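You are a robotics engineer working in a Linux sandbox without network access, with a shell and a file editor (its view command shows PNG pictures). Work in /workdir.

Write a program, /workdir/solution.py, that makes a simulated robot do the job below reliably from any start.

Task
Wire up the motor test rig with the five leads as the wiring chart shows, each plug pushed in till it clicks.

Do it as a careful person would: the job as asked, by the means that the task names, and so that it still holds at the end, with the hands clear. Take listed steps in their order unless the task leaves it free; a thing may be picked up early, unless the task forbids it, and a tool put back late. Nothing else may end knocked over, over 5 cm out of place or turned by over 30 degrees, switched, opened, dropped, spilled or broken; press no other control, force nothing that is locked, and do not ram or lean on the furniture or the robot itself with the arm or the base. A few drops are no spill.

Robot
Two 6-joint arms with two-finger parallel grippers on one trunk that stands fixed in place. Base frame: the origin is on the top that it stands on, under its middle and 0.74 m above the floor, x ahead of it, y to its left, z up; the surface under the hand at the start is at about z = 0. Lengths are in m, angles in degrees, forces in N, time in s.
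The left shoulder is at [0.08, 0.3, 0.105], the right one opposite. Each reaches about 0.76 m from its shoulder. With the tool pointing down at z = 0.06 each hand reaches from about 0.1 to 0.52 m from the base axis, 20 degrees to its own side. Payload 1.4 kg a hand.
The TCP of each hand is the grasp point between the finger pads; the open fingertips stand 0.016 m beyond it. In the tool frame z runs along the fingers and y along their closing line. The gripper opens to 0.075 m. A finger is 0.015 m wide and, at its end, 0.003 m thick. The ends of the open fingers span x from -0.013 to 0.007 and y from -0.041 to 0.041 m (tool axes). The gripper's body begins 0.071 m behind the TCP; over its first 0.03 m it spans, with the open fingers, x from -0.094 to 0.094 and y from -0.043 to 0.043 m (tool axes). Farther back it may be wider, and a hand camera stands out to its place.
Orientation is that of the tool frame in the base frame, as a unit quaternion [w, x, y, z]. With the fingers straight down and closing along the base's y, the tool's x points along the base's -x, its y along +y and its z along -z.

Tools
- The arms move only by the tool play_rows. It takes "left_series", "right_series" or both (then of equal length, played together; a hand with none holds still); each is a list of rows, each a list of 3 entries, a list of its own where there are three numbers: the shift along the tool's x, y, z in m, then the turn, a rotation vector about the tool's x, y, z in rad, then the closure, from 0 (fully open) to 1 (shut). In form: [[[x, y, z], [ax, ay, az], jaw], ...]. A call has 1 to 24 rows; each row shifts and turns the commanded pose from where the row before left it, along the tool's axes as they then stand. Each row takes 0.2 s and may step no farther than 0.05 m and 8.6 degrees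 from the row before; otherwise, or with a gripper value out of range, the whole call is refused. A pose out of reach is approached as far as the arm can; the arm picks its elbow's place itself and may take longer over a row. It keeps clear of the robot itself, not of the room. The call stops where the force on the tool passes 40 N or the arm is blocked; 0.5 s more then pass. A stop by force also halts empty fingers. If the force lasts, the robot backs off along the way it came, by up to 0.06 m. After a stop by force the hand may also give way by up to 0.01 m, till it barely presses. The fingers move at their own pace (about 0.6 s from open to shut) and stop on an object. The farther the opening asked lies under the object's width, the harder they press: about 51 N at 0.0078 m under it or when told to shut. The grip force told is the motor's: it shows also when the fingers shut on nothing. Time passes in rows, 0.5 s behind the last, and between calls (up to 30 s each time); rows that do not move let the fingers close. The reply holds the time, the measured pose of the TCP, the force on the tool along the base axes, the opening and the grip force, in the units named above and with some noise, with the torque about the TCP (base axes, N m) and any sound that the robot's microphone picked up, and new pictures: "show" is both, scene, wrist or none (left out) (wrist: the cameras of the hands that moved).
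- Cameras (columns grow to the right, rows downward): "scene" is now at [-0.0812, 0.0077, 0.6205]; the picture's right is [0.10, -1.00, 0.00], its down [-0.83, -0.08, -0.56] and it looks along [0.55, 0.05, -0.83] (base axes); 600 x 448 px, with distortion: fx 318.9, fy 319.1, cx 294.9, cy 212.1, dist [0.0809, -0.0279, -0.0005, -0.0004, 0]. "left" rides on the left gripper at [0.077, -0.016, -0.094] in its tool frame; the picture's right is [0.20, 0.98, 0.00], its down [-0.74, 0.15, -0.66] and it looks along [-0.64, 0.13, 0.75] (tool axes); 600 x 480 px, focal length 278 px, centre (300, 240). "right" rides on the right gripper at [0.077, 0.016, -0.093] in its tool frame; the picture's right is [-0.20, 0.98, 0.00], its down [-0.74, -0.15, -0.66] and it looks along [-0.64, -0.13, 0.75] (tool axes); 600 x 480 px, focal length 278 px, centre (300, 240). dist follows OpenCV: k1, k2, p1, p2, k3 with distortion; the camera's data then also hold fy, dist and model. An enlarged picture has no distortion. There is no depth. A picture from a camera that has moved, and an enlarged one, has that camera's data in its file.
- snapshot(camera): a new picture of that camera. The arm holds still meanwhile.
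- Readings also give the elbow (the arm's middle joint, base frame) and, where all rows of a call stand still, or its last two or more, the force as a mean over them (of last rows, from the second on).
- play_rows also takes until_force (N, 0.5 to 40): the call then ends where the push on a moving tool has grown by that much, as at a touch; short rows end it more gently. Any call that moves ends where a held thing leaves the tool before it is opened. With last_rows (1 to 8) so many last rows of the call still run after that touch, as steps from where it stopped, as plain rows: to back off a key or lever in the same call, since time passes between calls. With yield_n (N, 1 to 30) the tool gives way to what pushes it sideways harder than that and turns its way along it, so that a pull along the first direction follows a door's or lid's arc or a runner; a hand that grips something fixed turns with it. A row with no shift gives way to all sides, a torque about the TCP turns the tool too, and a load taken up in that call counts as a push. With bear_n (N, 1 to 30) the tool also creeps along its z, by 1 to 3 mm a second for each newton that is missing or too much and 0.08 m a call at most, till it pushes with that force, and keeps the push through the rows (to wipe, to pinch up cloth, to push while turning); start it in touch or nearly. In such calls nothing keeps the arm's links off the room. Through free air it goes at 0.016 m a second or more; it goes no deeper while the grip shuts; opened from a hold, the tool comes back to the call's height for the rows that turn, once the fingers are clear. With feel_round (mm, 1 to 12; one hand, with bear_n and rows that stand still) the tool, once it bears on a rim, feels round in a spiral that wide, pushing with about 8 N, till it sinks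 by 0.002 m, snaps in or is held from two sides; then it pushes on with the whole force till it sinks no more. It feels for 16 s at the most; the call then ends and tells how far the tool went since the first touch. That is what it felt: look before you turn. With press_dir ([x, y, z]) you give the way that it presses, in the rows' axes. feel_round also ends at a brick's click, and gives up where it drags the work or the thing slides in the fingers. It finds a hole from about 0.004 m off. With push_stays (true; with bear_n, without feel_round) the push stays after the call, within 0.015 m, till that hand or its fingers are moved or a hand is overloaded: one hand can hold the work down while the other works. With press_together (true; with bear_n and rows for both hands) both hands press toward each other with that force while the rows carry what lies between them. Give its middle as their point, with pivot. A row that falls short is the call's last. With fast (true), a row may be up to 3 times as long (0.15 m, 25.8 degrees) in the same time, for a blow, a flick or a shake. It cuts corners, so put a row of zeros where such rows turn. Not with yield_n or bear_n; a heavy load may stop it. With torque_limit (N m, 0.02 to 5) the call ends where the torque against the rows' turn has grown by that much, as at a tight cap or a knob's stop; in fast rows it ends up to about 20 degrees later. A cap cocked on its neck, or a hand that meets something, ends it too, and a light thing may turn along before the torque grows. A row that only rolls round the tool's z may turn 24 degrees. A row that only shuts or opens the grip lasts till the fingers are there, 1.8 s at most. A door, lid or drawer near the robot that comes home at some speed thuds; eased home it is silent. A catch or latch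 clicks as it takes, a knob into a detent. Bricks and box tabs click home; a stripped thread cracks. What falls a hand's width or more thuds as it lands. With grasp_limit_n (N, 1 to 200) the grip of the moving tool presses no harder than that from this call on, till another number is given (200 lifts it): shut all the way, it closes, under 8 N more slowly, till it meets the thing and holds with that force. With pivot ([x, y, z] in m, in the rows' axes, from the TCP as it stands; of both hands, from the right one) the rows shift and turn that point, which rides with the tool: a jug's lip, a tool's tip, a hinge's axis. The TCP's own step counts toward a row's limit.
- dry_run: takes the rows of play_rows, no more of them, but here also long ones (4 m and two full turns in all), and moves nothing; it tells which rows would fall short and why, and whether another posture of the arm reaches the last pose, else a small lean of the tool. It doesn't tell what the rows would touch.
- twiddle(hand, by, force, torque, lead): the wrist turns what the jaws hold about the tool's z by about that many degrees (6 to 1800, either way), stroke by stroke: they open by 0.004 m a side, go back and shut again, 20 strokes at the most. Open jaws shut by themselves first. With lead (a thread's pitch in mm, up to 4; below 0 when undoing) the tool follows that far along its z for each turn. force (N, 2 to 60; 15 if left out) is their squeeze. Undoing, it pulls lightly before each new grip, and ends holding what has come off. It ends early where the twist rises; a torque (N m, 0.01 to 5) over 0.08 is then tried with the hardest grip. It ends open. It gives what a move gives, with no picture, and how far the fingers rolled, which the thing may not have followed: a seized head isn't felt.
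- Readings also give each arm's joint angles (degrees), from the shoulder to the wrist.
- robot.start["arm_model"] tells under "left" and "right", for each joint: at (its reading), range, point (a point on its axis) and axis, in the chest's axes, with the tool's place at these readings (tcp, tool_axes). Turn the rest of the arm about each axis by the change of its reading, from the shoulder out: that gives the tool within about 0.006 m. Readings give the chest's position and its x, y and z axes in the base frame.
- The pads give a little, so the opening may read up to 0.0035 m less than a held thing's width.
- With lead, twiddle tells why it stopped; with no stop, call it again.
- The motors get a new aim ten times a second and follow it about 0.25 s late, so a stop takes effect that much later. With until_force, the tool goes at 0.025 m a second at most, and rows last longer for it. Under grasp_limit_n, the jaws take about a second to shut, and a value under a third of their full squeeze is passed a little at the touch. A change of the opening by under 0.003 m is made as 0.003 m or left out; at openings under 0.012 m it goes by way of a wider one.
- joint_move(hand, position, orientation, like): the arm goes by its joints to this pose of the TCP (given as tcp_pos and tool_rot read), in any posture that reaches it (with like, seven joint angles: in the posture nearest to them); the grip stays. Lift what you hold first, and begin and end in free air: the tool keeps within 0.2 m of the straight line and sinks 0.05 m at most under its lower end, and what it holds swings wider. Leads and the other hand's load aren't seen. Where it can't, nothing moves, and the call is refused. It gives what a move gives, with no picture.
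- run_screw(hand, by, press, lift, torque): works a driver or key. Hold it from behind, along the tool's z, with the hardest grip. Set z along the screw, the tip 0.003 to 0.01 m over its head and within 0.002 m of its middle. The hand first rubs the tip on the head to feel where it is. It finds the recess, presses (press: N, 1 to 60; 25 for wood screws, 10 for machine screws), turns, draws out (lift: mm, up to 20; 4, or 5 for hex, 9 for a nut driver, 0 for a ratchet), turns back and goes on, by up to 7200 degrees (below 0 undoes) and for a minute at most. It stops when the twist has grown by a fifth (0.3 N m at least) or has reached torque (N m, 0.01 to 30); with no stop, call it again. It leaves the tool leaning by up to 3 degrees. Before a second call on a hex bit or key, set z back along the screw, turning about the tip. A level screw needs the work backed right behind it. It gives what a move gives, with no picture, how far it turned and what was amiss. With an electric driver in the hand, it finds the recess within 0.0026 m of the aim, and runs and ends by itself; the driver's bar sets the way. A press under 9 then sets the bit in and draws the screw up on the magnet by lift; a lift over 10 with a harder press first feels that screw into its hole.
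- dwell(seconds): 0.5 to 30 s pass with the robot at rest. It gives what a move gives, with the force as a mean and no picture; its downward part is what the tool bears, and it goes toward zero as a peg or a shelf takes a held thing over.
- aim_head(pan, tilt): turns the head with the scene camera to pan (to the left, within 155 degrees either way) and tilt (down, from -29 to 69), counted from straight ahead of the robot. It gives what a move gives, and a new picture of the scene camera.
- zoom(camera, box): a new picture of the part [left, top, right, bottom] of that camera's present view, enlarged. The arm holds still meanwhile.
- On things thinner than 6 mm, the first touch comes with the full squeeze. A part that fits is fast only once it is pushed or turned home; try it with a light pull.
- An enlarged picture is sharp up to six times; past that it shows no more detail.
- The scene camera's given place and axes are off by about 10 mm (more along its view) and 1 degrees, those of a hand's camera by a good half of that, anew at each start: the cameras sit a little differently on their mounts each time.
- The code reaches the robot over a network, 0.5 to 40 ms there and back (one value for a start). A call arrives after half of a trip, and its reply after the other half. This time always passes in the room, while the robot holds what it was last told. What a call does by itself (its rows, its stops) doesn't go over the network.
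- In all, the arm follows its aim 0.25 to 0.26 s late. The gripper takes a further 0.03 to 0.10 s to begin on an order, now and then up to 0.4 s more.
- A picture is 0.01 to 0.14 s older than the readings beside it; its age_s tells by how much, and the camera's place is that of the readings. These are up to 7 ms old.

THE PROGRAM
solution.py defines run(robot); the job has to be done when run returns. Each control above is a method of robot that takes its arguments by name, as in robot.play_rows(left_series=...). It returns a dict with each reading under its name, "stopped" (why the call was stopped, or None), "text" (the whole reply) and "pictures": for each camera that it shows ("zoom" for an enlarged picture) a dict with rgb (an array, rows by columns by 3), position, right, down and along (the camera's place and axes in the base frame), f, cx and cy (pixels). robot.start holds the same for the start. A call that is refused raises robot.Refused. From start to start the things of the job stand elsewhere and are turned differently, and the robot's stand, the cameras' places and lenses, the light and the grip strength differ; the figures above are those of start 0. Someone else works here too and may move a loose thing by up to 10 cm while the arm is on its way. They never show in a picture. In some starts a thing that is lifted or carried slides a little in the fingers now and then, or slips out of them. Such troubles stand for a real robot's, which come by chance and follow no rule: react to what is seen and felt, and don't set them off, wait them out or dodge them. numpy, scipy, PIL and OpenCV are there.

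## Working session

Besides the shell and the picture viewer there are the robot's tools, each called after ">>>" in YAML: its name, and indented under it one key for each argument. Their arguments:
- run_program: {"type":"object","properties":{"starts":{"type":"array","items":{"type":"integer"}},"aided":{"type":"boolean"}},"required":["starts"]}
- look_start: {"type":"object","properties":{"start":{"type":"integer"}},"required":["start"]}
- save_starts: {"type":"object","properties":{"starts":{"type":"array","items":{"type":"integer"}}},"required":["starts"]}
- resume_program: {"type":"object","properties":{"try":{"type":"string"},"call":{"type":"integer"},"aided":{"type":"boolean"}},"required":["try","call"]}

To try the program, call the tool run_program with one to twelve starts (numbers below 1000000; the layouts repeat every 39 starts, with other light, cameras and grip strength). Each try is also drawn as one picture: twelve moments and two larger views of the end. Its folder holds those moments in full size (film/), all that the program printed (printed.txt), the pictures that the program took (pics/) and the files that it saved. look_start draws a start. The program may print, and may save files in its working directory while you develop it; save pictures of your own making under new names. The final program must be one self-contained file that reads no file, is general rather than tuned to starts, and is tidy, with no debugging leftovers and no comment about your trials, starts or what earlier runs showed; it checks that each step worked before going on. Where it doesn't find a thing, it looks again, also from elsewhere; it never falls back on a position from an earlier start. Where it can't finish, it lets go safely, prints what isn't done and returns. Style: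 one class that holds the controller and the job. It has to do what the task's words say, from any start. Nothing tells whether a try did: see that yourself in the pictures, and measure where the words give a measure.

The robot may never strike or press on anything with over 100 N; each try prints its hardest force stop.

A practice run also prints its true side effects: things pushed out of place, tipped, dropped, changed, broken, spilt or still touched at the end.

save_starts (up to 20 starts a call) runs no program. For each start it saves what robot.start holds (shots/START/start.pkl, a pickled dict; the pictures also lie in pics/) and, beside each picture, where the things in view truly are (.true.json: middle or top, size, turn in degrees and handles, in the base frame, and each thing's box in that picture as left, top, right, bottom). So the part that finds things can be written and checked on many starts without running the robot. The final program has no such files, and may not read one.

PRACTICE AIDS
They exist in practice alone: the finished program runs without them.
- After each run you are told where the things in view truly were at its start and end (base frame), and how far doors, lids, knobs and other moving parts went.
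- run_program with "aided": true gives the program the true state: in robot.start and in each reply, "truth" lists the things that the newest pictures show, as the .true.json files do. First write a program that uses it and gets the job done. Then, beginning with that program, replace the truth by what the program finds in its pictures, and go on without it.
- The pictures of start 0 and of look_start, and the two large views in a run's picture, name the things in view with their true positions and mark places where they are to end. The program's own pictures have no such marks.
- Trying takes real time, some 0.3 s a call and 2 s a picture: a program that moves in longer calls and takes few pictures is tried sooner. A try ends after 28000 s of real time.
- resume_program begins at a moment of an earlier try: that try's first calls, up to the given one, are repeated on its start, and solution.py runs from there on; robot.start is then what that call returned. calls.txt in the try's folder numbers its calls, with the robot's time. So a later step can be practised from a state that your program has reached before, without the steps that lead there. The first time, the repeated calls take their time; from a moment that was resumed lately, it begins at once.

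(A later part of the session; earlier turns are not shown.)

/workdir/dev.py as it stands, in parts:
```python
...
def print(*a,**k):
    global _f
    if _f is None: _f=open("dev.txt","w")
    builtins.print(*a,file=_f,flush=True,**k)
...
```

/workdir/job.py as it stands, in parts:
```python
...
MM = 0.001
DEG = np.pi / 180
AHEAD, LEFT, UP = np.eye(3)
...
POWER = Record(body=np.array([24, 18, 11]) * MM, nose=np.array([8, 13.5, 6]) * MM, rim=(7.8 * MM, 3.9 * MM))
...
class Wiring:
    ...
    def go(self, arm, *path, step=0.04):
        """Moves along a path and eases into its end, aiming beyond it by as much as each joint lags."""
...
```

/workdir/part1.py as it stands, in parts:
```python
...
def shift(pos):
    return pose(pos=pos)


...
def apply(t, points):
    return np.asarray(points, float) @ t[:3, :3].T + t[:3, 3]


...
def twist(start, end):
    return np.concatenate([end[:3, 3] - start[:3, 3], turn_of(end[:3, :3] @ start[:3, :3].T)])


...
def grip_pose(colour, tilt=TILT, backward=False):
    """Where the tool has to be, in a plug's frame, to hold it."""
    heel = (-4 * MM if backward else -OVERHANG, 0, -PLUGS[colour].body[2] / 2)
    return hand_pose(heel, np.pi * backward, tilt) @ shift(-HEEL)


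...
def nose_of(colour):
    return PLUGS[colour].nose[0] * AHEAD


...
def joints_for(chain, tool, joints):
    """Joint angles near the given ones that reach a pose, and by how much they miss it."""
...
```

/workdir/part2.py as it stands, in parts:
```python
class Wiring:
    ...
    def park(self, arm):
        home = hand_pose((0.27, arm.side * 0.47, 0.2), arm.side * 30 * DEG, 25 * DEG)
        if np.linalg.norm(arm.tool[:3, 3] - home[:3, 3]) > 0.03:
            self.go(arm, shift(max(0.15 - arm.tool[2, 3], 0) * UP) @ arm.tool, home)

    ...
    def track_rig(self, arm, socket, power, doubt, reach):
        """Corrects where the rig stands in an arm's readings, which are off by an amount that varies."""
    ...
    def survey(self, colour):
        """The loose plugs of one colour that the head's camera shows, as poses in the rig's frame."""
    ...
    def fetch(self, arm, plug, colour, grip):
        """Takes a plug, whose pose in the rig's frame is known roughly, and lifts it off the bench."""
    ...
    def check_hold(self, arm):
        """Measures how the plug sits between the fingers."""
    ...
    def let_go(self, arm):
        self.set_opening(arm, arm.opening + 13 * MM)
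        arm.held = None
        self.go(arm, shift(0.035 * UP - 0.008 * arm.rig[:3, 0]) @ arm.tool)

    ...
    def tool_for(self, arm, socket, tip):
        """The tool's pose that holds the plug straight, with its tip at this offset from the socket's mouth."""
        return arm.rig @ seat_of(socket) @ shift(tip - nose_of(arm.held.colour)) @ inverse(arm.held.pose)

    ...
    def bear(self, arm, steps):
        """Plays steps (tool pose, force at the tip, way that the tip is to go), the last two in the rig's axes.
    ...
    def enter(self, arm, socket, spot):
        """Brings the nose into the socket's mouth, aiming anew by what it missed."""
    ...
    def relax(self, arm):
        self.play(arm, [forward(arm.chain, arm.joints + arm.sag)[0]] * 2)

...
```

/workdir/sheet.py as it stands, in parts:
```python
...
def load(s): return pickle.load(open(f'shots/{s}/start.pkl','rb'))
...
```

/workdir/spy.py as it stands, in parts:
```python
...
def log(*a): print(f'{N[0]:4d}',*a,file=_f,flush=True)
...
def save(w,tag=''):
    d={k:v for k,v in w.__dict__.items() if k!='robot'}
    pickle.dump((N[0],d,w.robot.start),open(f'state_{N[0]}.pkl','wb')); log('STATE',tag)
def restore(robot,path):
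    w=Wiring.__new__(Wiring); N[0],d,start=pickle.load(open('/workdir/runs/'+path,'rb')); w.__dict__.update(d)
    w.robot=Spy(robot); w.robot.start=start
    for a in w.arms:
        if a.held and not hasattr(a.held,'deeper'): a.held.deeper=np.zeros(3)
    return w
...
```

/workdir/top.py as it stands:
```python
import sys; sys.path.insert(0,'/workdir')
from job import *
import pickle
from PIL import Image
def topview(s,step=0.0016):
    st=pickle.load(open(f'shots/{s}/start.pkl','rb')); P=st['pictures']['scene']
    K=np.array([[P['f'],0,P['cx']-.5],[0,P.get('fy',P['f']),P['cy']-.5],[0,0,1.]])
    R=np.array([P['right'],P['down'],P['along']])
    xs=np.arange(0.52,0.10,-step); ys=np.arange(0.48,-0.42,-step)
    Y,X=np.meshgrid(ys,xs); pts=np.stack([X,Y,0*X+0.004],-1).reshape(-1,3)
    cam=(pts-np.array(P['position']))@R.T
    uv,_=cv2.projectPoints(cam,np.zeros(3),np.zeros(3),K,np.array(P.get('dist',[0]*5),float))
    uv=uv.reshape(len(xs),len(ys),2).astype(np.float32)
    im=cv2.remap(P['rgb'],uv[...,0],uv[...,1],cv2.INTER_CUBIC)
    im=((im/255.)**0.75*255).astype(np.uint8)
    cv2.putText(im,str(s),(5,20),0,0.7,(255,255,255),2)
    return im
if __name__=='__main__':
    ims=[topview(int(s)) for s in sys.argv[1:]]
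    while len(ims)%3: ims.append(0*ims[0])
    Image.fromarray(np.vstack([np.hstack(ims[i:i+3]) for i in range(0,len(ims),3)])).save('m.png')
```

View /workdir/tmp/top0.png

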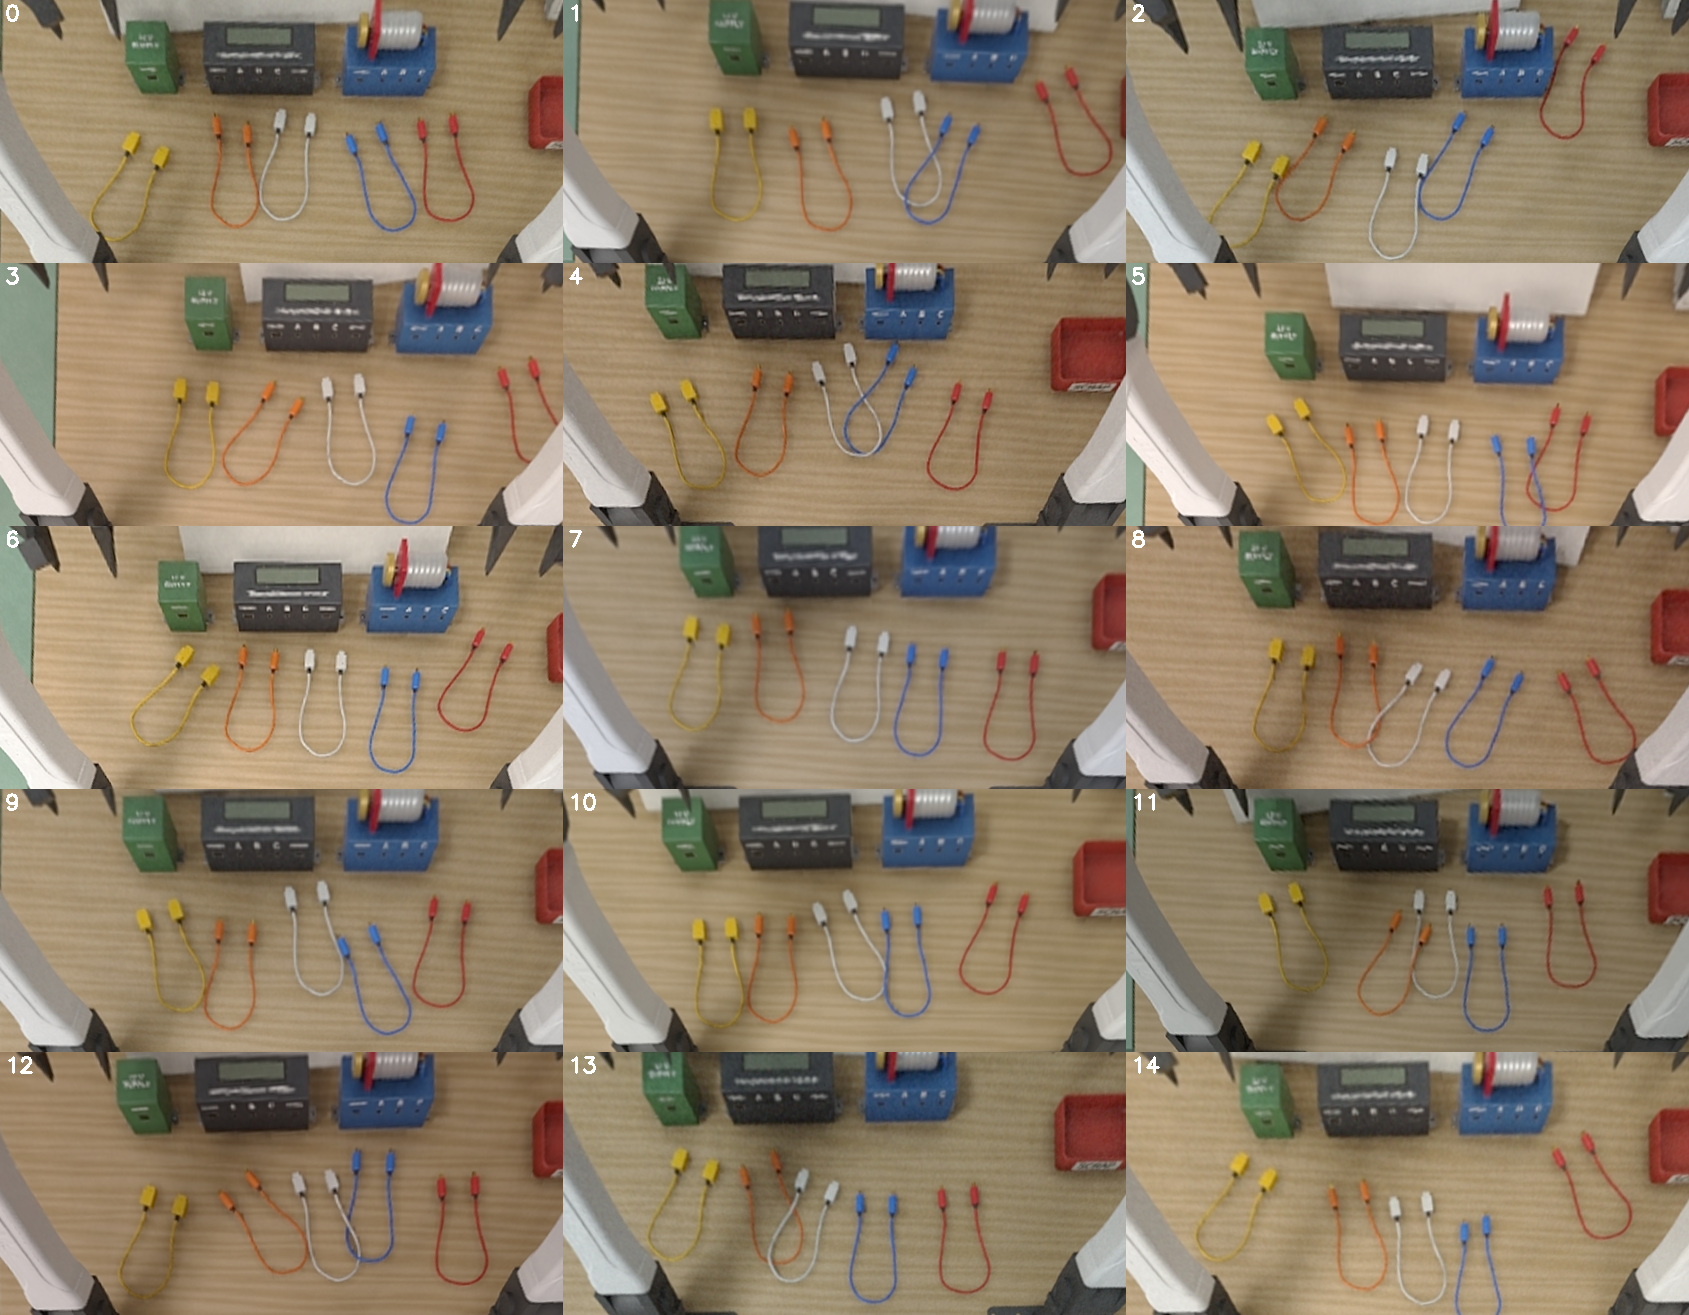

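View /workdir/tmp/top1.png

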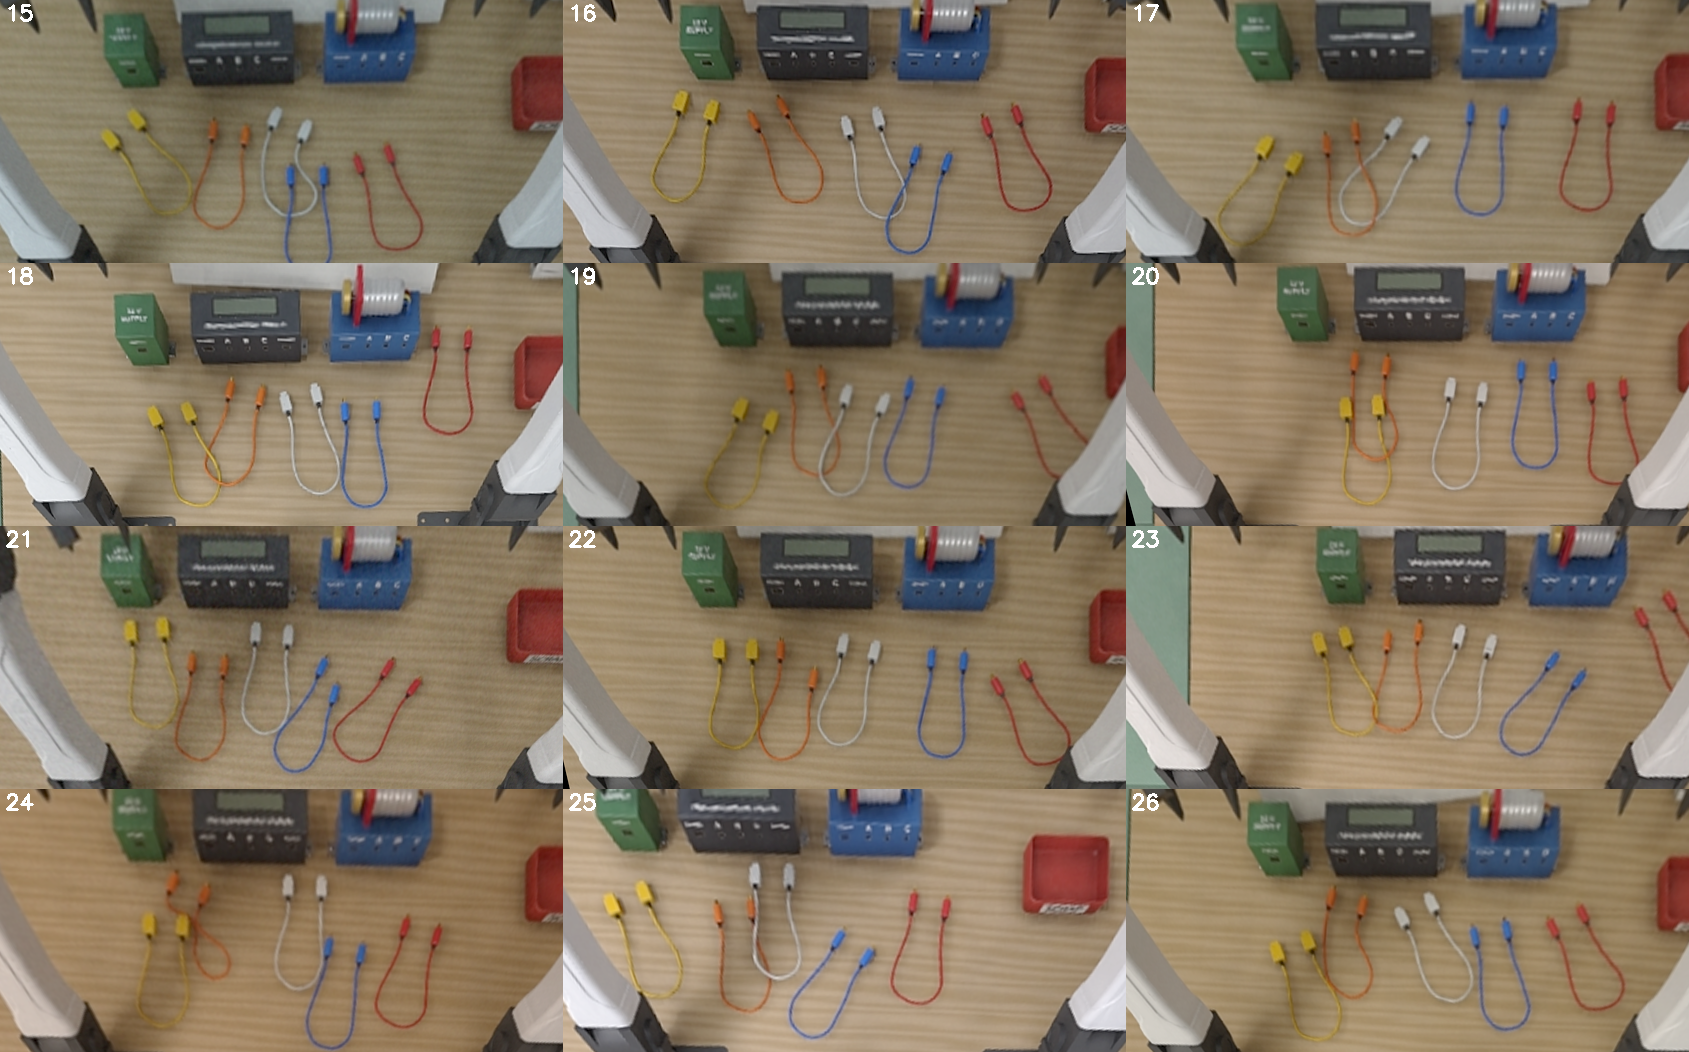

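View /workdir/tmp/top2.png

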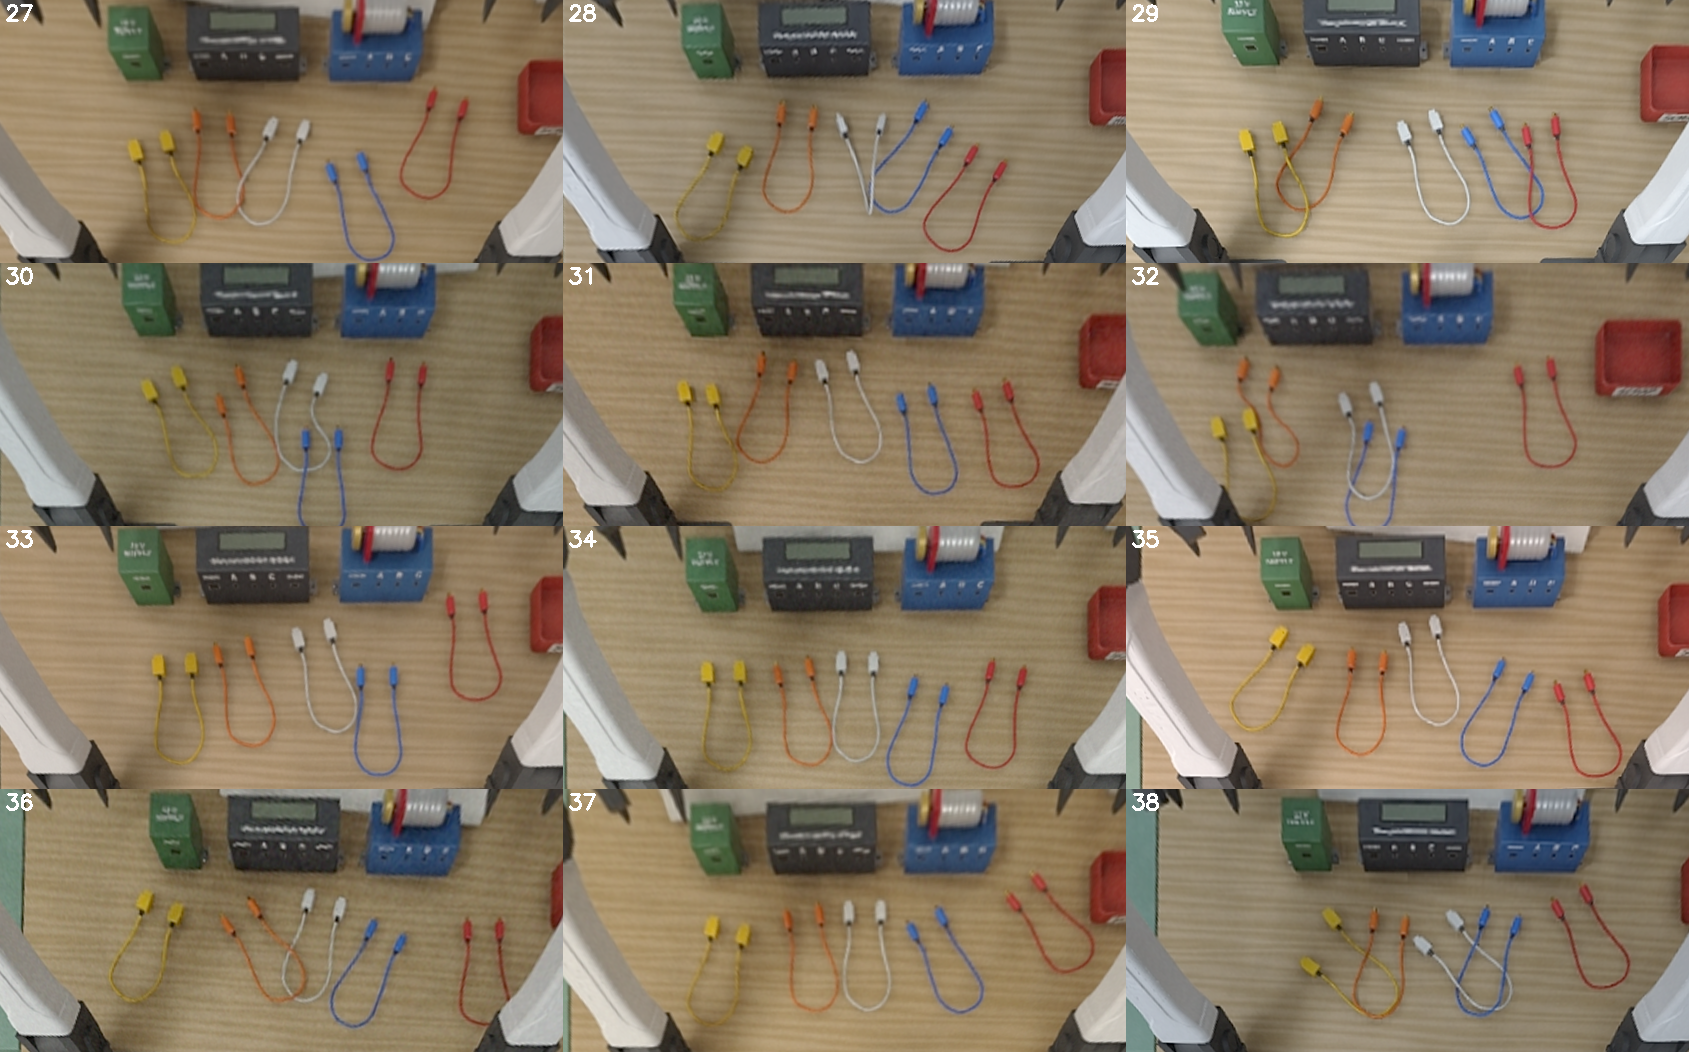

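```bash
cd /workdir && cat > solution.py <<'E'
import sys; sys.path.insert(0,'/workdir')
from spy import *
def run(robot):
    w=restore(robot,'034_start0/state_171.pkl'); arm=w.arms[1]; socket='motor C'
    w.check_hold(arm)
    w.go(arm, shift(0.015 * UP) @ arm.tool, w.tool_for(arm, socket, np.array([-0.05, 0, 0.035])), w.tool_for(arm, socket, np.array([-0.042, 0, 0.015])))
    w.track_rig(arm, socket, 1.3, (15, 3), 0.04)
    w.enter(arm,socket,np.array([0,0,0.0005]))
    anchor, axis = w.tool_for(arm, socket, np.zeros(3)), arm.rig[:3, 0]
    start = apply(anchor @ arm.held.pose, nose_of(arm.held.colour))
    for force in (6,9,12,14,16,18,20,21,22,23,24,25,26,28,30,32,34):
        depth = (apply(arm.tool @ arm.held.pose, nose_of(arm.held.colour)) - start) @ axis
        tool = shift(axis * (depth + MM)) @ anchor
        t0=w.robot.last['time']
        try:
            w.bear(arm, [(tool, force * AHEAD, AHEAD)]*2)
        except Setback as e:
            log('STOP',force,e); break
        d=twist(arm.tool,arm.aim)
        log('FORCE',force,'depth %.1f'%(depth*1e3),'err',d[:3]*1e3,'%.1f'%(np.linalg.norm(d[:3])*1e3),d[3:]/DEG,'F',arm.force,'dt %.2f'%(w.robot.last['time']-t0),w.clicked)
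E
```

```text
(no output)
```

>>> resume_program:
  try: "034_start0"
  call: 171
  aided: true

```text
start 0: the program ran to its end; ended at 185 s after 21 calls; force stops 0; side effects: rig orange lead b is still touched; picture: runs/035_start0/film.png
truly, at the start (base frame, m): yellow lead middle [0.213, 0.294, 0.003]; yellow plug middle [0.311, 0.276, 0.006], turned -115.0 degrees; yellow plug middle [0.288, 0.229, 0.006], turned -115.0 degrees; orange lead middle [0.239, 0.114, 0.003]; orange plug middle [0.341, 0.141, 0.006], turned -83.0 degrees; orange plug middle [0.328, 0.093, 0.006], turned -87.0 degrees; white lead middle [0.252, 0.032, 0.003]; white plug middle [0.35, 0.04, 0.005], turned -101.0 degrees; white plug middle [0.344, -0.008, 0.005], turned -98.0 degrees; blue lead middle [0.233, -0.132, 0.003]; blue plug middle [0.314, -0.073, 0.006], turned -68.0 degrees; blue plug middle [0.333, -0.121, 0.006], turned -68.0 degrees; red lead middle [0.248, -0.228, 0.003]; red plug middle [0.339, -0.187, 0.006], turned -80.0 degrees; red plug middle [0.347, -0.238, 0.006], turned -80.0 degrees; scrap tray middle [0.357, -0.42, 0.015], turned -90.0 degrees
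truly, at the end (base frame, m): yellow lead middle [0.213, 0.294, 0.003]; yellow plug middle [0.311, 0.276, 0.006], turned -115.0 degrees; yellow plug middle [0.288, 0.229, 0.006], turned -115.0 degrees; orange lead middle [0.254, -0.119, 0.012]; orange plug middle [0.26, 0.02, 0.006], turned -27.0 degrees; orange plug middle [0.384, -0.172, 0.036], turned -89.0 degrees; white lead middle [0.29, -0.04, 0.019]; white plug middle [0.384, 0.01, 0.035], turned -90.0 degrees; white plug middle [0.384, -0.082, 0.036], turned -90.0 degrees; blue lead middle [0.304, -0.01, 0.022]; blue plug middle [0.384, 0.099, 0.036], turned -88.0 degrees; blue plug middle [0.384, -0.116, 0.036], turned -90.0 degrees; red lead middle [0.248, -0.228, 0.003]; red plug middle [0.339, -0.187, 0.006], turned -80.0 degrees; red plug middle [0.347, -0.238, 0.006], turned -80.0 degrees; scrap tray middle [0.357, -0.42, 0.015], turned -90.0 degrees
```

```bash
cd /workdir && grep -E "FORCE|STOP|#" runs/035_start0/dev.txt | cut -c1-200
```

```text
 182 FORCE 6 depth -0.1 err [30.6  4.3 21.5] 37.6 [ 1.8 -7.1 -1.6] F [-5.1  0.3 -1.6] dt 1.10 False
 183 FORCE 9 depth 1.1 err [42.8  5.2 32. ] 53.7 [  2.6 -10.2  -2.6] F [-5.8 -0.6 -3.1] dt 0.90 False
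 184 FORCE 12 depth 2.1 err [54.2  5.7 43. ] 69.5 [  3.2 -13.2  -3.6] F [-8.   0.6 -3.4] dt 0.90 False
 185 FORCE 14 depth 3.4 err [61.6  5.7 50.9] 80.1 [  3.8 -15.   -4.1] F [-11.2  -0.9  -3.7] dt 0.90 False
 186 FORCE 16 depth 5.0 err [69.3  5.8 58.4] 90.8 [  4.  -17.2  -5.1] F [-14.5   1.1  -2.9] dt 1.00 False
 187 FORCE 18 depth 6.1 err [76.9  5.4 67.1] 102.2 [  4.7 -19.5  -5.7] F [-15.6   0.7  -3.2] dt 0.90 False
 188    # ['heard: snap']
 188 FORCE 20 depth 6.9 err [80.3  4.7 75.7] 110.5 [  5.  -21.2  -6.2] F [-15.1   1.5  -2.2] dt 1.00 True
 189 FORCE 21 depth 11.1 err [87.6  3.7 80.1] 118.7 [  5.  -22.7  -6.6] F [-17.5   1.1  -3.2] dt 0.90 False
 190 FORCE 22 depth 11.4 err [91.2  3.3 84.8] 124.6 [  5.4 -23.8  -7.1] F [-18.8   0.3  -3.9] dt 1.00 False
 191 FORCE 23 depth 11.6 err [94.4  2.9 89.1] 129.9 [  5.7 -25.   -7.5] F [-18.8   1.1  -5.2] dt 1.00 False
 192    # ['stopped in row 2 (right hand): the arm was blocked; the commanded pose is now the measured one']
 192 STOP 24 the right arm was stopped: stopped in row 2 (right hand): the arm was blocked; the commanded pose is now the measured one
```

```bash
cd /workdir && cat > solution.py <<'E'
import sys; sys.path.insert(0,'/workdir')
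from spy import *
def ladder(w,arm,socket,forces):
    anchor, axis = w.tool_for(arm, socket, np.zeros(3)), arm.rig[:3, 0]
    start = apply(anchor @ arm.held.pose, nose_of(arm.held.colour))
    for force in forces:
        depth = (apply(arm.tool @ arm.held.pose, nose_of(arm.held.colour)) - start) @ axis
        tool = shift(axis * (depth + MM)) @ anchor
        try:
            w.bear(arm, [(tool, force * AHEAD, AHEAD)]*2)
        except Setback as e:
            log('STOP',force,e); break
        d=twist(arm.tool,arm.aim); q,_=joints_for(arm.chain,arm.aim,arm.joints)
        log('FORCE',force,'depth %.1f'%(depth*1e3),'err',d[:3]*1e3,'%.1f'%(np.linalg.norm(d[:3])*1e3),'%.1f'%(np.linalg.norm(d[3:])/DEG),'dq',(q-arm.joints)/DEG,'F',arm.force,w.clicked)
def run(robot):
    w=restore(robot,'034_start0/state_26.pkl'); arm=w.arms[0]
    for socket in ('tester POWER','supply OUTPUT'):
        plugs=w.survey('yellow'); plug=min(plugs,key=lambda p:p[1,3])
        w.fetch(arm,plug,'yellow',grip_pose('yellow'))
        w.check_hold(arm)
        w.go(arm, shift(0.015 * UP) @ arm.tool, w.tool_for(arm, socket, np.array([-0.05, 0, 0.035])), w.tool_for(arm, socket, np.array([-0.042, 0, 0.015])))
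        w.track_rig(arm, socket, 1.3, (15, 3), 0.04)
        w.enter(arm,socket,np.array([0,0,0.0005]))
        save(w,'entered')
        ladder(w,arm,socket,(6,9,12,14,16,18,20,21,22,23,24,25,26,27,28,29,30,32,34))
        w.relax(arm); w.let_go(arm); w.park(arm); w.seated.add(socket)
E
```

```text
(no output)
```

>>> resume_program:
  try: "034_start0"
  call: 26
  aided: true

```text
start 0: the program ran to its end; ended at 117 s after 89 calls; force stops 0; side effects: none; picture: runs/036_start0/film.png
truly, at the start (base frame, m): yellow lead middle [0.213, 0.294, 0.003]; yellow plug middle [0.311, 0.276, 0.006], turned -115.0 degrees; yellow plug middle [0.288, 0.229, 0.006], turned -115.0 degrees; orange lead middle [0.239, 0.114, 0.003]; orange plug middle [0.341, 0.141, 0.006], turned -83.0 degrees; orange plug middle [0.328, 0.093, 0.006], turned -87.0 degrees; white lead middle [0.252, 0.032, 0.003]; white plug middle [0.35, 0.04, 0.005], turned -101.0 degrees; white plug middle [0.344, -0.008, 0.005], turned -98.0 degrees; blue lead middle [0.233, -0.132, 0.003]; blue plug middle [0.314, -0.073, 0.006], turned -68.0 degrees; blue plug middle [0.333, -0.121, 0.006], turned -68.0 degrees; red lead middle [0.248, -0.228, 0.003]; red plug middle [0.339, -0.187, 0.006], turned -80.0 degrees; red plug middle [0.347, -0.238, 0.006], turned -80.0 degrees; scrap tray middle [0.357, -0.42, 0.015], turned -90.0 degrees
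truly, at the end (base frame, m): yellow lead middle [0.29, 0.184, 0.019]; yellow plug middle [0.384, 0.235, 0.036], turned -90.0 degrees; yellow plug middle [0.384, 0.132, 0.036], turned -90.0 degrees; orange lead middle [0.238, 0.114, 0.003]; orange plug middle [0.34, 0.141, 0.006], turned -85.0 degrees; orange plug middle [0.328, 0.093, 0.006], turned -87.0 degrees; white lead middle [0.252, 0.032, 0.003]; white plug middle [0.35, 0.04, 0.005], turned -101.0 degrees; white plug middle [0.344, -0.008, 0.005], turned -98.0 degrees; blue lead middle [0.233, -0.132, 0.003]; blue plug middle [0.314, -0.073, 0.006], turned -68.0 degrees; blue plug middle [0.333, -0.121, 0.006], turned -68.0 degrees; red lead middle [0.248, -0.228, 0.003]; red plug middle [0.339, -0.187, 0.006], turned -80.0 degrees; red plug middle [0.347, -0.238, 0.006], turned -80.0 degrees; wheel nut middle [0.347, -0.6, 0.094], turned -90.0 degrees
```

```bash
cd /workdir && grep -E "FORCE|STOP|#|TOUCH|STATE" runs/036_start0/dev.txt | cut -c1-200
```

```text
  47   TOUCH [0.0, 0.0, 0.5] [-0.08, -1.5, 1.17] deeper 1.3
  55   TOUCH [0.0, 0.6, 0.2] [-0.03, 0.65, 0.46] deeper 1.9
  55 STATE entered
  56 FORCE 6 depth -0.0 err [32.4 -8.2 17.3] 37.6 7.4 dq [-0.8  0.4 -1.9 -5.7  1.7 -0.4] F [-5.6  0.3  0.6] False
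  57 FORCE 9 depth 1.2 err [ 45.8 -10.1  26.4] 53.8 10.8 dq [-1.1  0.4 -2.6 -8.1  2.8 -0.3] F [-7.5  0.2 -0.4] False
  58 FORCE 12 depth 2.0 err [ 58.  -11.5  36.3] 69.4 13.9 dq [ -1.4   0.3  -3.3 -10.3   3.8  -0.4] F [-11.4   0.6  -1.5] False
  59 FORCE 14 depth 3.3 err [ 65.5 -12.1  43. ] 79.3 16.1 dq [ -1.5   0.2  -3.6 -11.9   4.5  -0.4] F [-12.6   1.3  -1. ] False
  60 FORCE 16 depth 5.4 err [ 75.1 -13.1  50. ] 91.2 18.4 dq [ -1.8   0.4  -4.2 -13.6   5.1  -0.5] F [-15.6   0.8  -2.1] False
  61    # ['heard: snap']
  61 FORCE 18 depth 6.1 err [ 79.3 -13.7  57.6] 98.9 20.4 dq [ -1.6  -0.1  -4.3 -14.8   5.9  -0.2] F [-15.3   1.1  -2.4] True
  62 FORCE 20 depth 10.6 err [ 91.1 -13.5  65.1] 112.8 23.2 dq [ -2.2   0.1  -4.7 -17.5   6.4  -0.6] F [-17.7  -0.3  -0.2] False
  63 FORCE 21 depth 10.9 err [ 95.2 -13.6  69.2] 118.5 24.4 dq [ -2.2   0.2  -4.9 -18.4   6.8  -0.7] F [-18.4   1.2  -1. ] False
  64 FORCE 22 depth 11.1 err [ 99.  -13.7  73.4] 123.9 25.5 dq [ -2.3   0.1  -5.1 -19.2   7.1  -0.7] F [-19.6   1.4  -2.3] False
  65 FORCE 23 depth 11.3 err [102.5 -13.7  77.4] 129.2 26.7 dq [ -2.4   0.1  -5.3 -20.1   7.4  -0.7] F [-19.7   0.6  -2.5] False
  66 FORCE 24 depth 11.5 err [106.2 -13.6  81.6] 134.7 27.8 dq [ -2.5   0.1  -5.6 -20.8   7.8  -0.8] F [-19.9   1.3  -1.8] False
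  67 FORCE 25 depth 11.8 err [109.9 -13.6  85.8] 140.1 28.9 dq [ -2.6   0.1  -5.8 -21.7   8.1  -0.8] F [-21.    1.1  -2.3] False
  68 FORCE 26 depth 11.8 err [113.  -13.6  90. ] 145.1 30.0 dq [ -2.7   0.   -5.9 -22.6   8.4  -0.8] F [-23.    0.5  -0.4] False
  69    # ['stopped in row 2 (left hand): the arm was blocked; the commanded pose is now the measured one']
  69 STOP 27 the left arm was stopped: stopped in row 2 (left hand): the arm was blocked; the commanded pose is now the measured one
  94   TOUCH [0.0, 0.0, 0.5] [-0.12, 1.11, -2.09] deeper 2.1
 102   TOUCH [0.0, -0.4, 1.5] [0.02, 1.01, 1.04] deeper 1.7
 102 STATE entered
 103 FORCE 6 depth 0.0 err [31.8 -4.6 20.6] 38.2 7.2 dq [-0.2  0.1 -2.2 -5.2  0.4 -0.5] F [-7.8  0.3  0. ] False
 104 FORCE 9 depth 2.0 err [46.8 -5.6 31.4] 56.6 10.7 dq [-0.4  0.3 -3.2 -7.8  0.8 -0.6] F [-9.7  1.1 -0.4] False
 105 FORCE 12 depth 2.9 err [60.  -6.8 42.5] 73.9 14.2 dq [ -0.6   0.2  -4.  -10.4   1.1  -0.6] F [-10.8   1.7  -0.7] False
 106 FORCE 14 depth 4.1 err [68.4 -7.4 50.3] 85.3 16.6 dq [ -0.6   0.1  -4.3 -12.3   1.5  -0.6] F [-12.2   0.   -2.3] False
 107 FORCE 16 depth 5.4 err [77.1 -8.1 58.6] 97.2 18.9 dq [ -0.7   0.1  -4.8 -14.2   1.6  -0.6] F [-14.3   0.4  -1.5] False
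 108 FORCE 18 depth 6.4 err [85.4 -8.8 66.9] 108.8 21.5 dq [ -0.7   0.   -5.2 -16.2   2.   -0.5] F [-14.9   0.7  -3.1] False
 109    # ['heard: snap']
 109 FORCE 20 depth 7.1 err [90.  -9.2 75.8] 118.0 23.5 dq [ -0.6  -0.5  -5.3 -17.6   2.3  -0.6] F [-16.3   0.2  -2.5] True
 110 FORCE 21 depth 11.2 err [97.3 -9.3 80. ] 126.3 25.0 dq [ -0.8   0.   -5.8 -19.1   2.2  -0.7] F [-18.2   0.2  -1.2] False
 111    # ['stopped in row 2 (left hand): the arm was blocked; the commanded pose is now the measured one']
 111 STOP 22 the left arm was stopped: stopped in row 2 (left hand): the arm was blocked; the commanded pose is now the measured one
```

```bash
cd /workdir; grep -E "tip |PUSH|TOUCH|#" runs/034_start0/dev.txt | cut -c1-160 | awk '$1>=45 && $1<=56 || $1>=112 && $1<=122 || $1>=280 && $1<=305 || $1>=329 && $1<=338'; grep -E " go " runs/034_start0/dev.txt | awk '$1>=308 && $1<=325' | cut -c1-170
```

```text
  47    tip tester SENSOR [-6.95, -0.01, -0.61] [ 0.2 -0.8  0.2] F [-1.2  0.6 -0.5]
  49    tip tester SENSOR [-1.54, -0.74, 1.58] [-0.   0.2 -0.5] F [-3.7  0.8 -0.9]
  49   TOUCH [0.0, 0.0, 0.5] [-0.1, -0.64, 1.05] deeper 1.5
  51    tip tester SENSOR [1.17, -0.73, 1.05] [ 0.1  0.3 -0.4] F [-10.1   1.6  -1.1]
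  53    tip tester SENSOR [3.66, -0.33, 0.99] [-0.2  0.4  0. ] F [-15.1   1.   -1.5]
  54    # ['heard: snap']
  55    tip tester SENSOR [7.84, -0.56, 1.06] [-0.4  0.5  0.1] F [-19.    0.6  -1.9]
  55 PUSH tester SENSOR True F [-19.    0.6  -1.9]
 113    tip motor A [-6.62, -1.2, 1.24] [ 0.2 -0.3  0. ] F [-1.9 -0.7 -1.2]
 115    tip motor A [0.54, 0.32, 1.38] [ 0.4  0.3 -0. ] F [-4.5 -1.9  0.1]
 115   TOUCH [0.0, 0.0, 0.5] [0.03, 0.37, 1.56] deeper -0.5
 117    tip motor A [1.79, 0.38, 1.51] [0.2 0.2 0. ] F [-9.9 -0.7 -1.4]
 119    tip motor A [4.04, 0.52, 1.25] [0.1 0.4 0.1] F [-15.5   1.   -1.8]
 120    # ['heard: snap']
 121    tip motor A [8.47, 0.34, 1.24] [0.6 0.4 0. ] F [-17.9   2.1  -2.4]
 121 PUSH motor A True F [-17.9   2.1  -2.4]
 280    # ['stops so far: 2']
 281    tip tester C [-15.41, 1.16, 0.82] [ 0.6 -0.9 -0.1] F [-0.2 -0.4  0.2]
 283    # ['stops so far: 2']
 284    tip tester C [-7.78, -2.73, 1.34] [0.4 0.7 0. ] F [-1.6 -1.3  0.3]
 285    # ['stops so far: 2']
 286    tip tester C [0.82, 0.59, 0.92] [ 0.3  0.3 -0.2] F [-3.1 -1.9  0.6]
 286   TOUCH [0.0, 0.0, 0.5] [0.06, 0.71, 1.19] deeper -0.8
 287    # ['stops so far: 2']
 288    tip tester C [-0.23, 0.53, 1.36] [ 0.   0.6 -0. ] F [-10.2  -0.4  -1.2]
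 289    # ['stops so far: 2']
 290    tip tester C [0.08, 0.85, 1.53] [0.2 0.9 0.3] F [-16.   -0.6   0.2]
 290 PUSH tester C False F [-16.   -0.6   0.2]
 291    # ['stops so far: 2']
 292    # ['stops so far: 2']
 293    tip tester C [-11.76, 0.66, -0.16] [ 0.1 -0.3 -0.9] F [-0.9  0.3 -0.5]
 295    # ['stops so far: 2']
 296    tip tester C [-7.14, -1.8, -0.16] [ 0.2 -0.   0.1] F [-1.2 -1.1 -0.8]
 297    # ['stops so far: 2']
 298    tip tester C [-0.63, 0.58, 1.14] [-0.2 -0.  -0.2] F [-2.8 -1.2 -0.5]
 298   TOUCH [0.0, 0.0, 1.5] [-0.04, 0.49, 0.94] deeper -0.2
 299    # ['stops so far: 2']
 300    tip tester C [3.6, 0.66, 0.65] [ 0.1 -0.   0.1] F [-8.4  1.4  0.6]
 301    # ['stops so far: 2']
 302    tip tester C [5.01, 0.59, 0.54] [0.5 0.6 0.4] F [-13.4   0.7   0.4]
 303    # ['heard: snap', 'stops so far: 2']
 304    tip tester C [8.92, -0.05, 0.68] [0.8 1.1 0.1] F [-19.5  -0.1  -1.7]
 304 PUSH tester C True F [-19.5  -0.1  -1.7]
 305    # ['stops so far: 2']
 329    tip tester B [-8.46, -1.9, 0.01] [0.  0.2 0.1] F [-2.  -2.3 -0.3]
 330    # ['stops so far: 2']
 331    tip tester B [0.41, 0.22, 1.02] [-0.1  0.2  0. ] F [-4.1 -3.1 -0.5]
 331   TOUCH [0.0, 0.0, 0.5] [0.03, 0.26, 1.17] deeper -0.4
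 332    # ['stops so far: 2']
 333    tip tester B [2.77, -0.5, 0.83] [ 0.3  0.3 -0.3] F [-8.5 -0.5 -2. ]
 334    # ['stops so far: 2']
 335    tip tester B [4.5, -0.39, 1.09] [0.6 1.1 0.2] F [-15.   -0.9  -2.4]
 336    # ['heard: snap', 'stops so far: 2']
 337    tip tester B [8.3, -0.46, 0.71] [ 1.2  1.2 -0.1] F [-18.1  -0.1  -0.8]
 337 PUSH tester B True F [-18.1  -0.1  -0.8]
 338    # ['stops so far: 2']
 308   go right [ 270. -470.  200.] miss [ 2.6 -1.6  2.  -1.  -1.2 -0.1] F [ 0.6 -0.6 -0.5] w 23.5
 314   go right [ 304.9 -185.6   68.1] miss [-2.4  0.8 -3.2 -0.3  1.3  0.7] F [-0.4 -0.1  1.4] w 26.5
 316   go right [ 319.1 -191.7   29.9] miss [-1.4 -0.2 -0.5 -0.1  0.4  0.1] F [-0.2  1.  -0.2] w 26.5
 318   go right [ 319.8 -191.9   16.1] miss [-2.6 -1.2  0.8 -0.3  0.3  0.2] F [-1.9  0.1  4. ] w 26.5
 321   go right [ 283.  -188.    65.1] miss [-1.   0.   0.6  0.2  0.   0.4] F [-0.3  0.3 -1.4] w 10.5
 323   go right [322.4  74.6  64.6] miss [-1.3  1.5  3.3  0.7  0.4  0.7] F [ 0.3 -0.8  0.6] w 10.5
 325   go right [338.7  70.1  51.3] miss [-0.9  0.4  1.7  0.1 -0.3 -0.3] F [-1.   0.2  0.4] w 10.5
```

```bash
cd /workdir && cp part1.py tmp/part1_ctx4.py && cp part2.py tmp/part2_ctx4.py && ls runs/006_start2/pics | head -50 | tr '\n' ' '; cat runs/034_start0/calls.txt | sed -n 186,190p | cut -c1-200; python3 - <<'E'
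import pickle
st=pickle.load(open('/workdir/shots/2/start.pkl','rb'))
print(st['text'][:1500])
E
```

```text
000_left.json 000_left.png 000_right.json 000_right.png 000_scene.json 000_scene.png 003_scene.json 003_scene.png 004_zoom.json 004_zoom.png 005_zoom.json 005_zoom.png 006_zoom.json 006_zoom.png 007_zoom.json 007_zoom.png 008_zoom.json 008_zoom.png 009_zoom.json 009_zoom.png 010_zoom.json 010_zoom.png 011_zoom.json 011_zoom.png 012_left.json 012_left.png 013_zoom.json 013_zoom.png 014_left.json 014_left.png 015_zoom.json 015_zoom.png 018_left.json 018_left.png 019_zoom.json 019_zoom.png 020_left.json 020_left.png 021_zoom.json 021_zoom.png 023_left.json 023_left.png 025_zoom.json 025_zoom.png 026_left.json 026_left.png 027_zoom.json 027_zoom.png 029_right.json 029_right.png 186 179.1 s play_rows
187 179.8 s joint_move
188 181.9 s play_rows
189 183.4 s play_rows
190 185.2 s play_rows
time: 0.0
left_tcp_pos: [0.3979, 0.2936, 0.1056]
left_tool_rot: [-0.006, -0.001, 1.0, -0.007]
left_wrist_force: [-0.2, -0.2, -0.9]
left_torque: [0.0, 0.02, -0.03]
left_grip_width: 0.0751
left_finger_force: 0.1
left_joint angles: [0.6, 25.2, 0.0, 78.3, 77.2, 89.2, 0.7]
left_elbow: [0.192, 0.2992, 0.344]
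right_tcp_pos: [0.3987, -0.2948, 0.1218]
right_tool_rot: [-0.01, 0.004, 1.0, 0.004]
right_wrist_force: [-0.6, 0.4, -0.6]
right_torque: [0.01, 0.01, 0.0]
right_grip_width: 0.0751
right_finger_force: 0.1
right_joint angles: [0.5, 26.0, 0.0, 73.5, 81.6, 89.5, 0.9]
right_elbow: [0.196, -0.2991, 0.3418]
chest position: [0.0001, 0.0, 0.1053]
chest axes: [[1.0, 0.0, 0.0], [0.0, 1.0, 0.0], [0.0, 0.0, 1.0]]
head pan, tilt: [11.3, 59.3]
```

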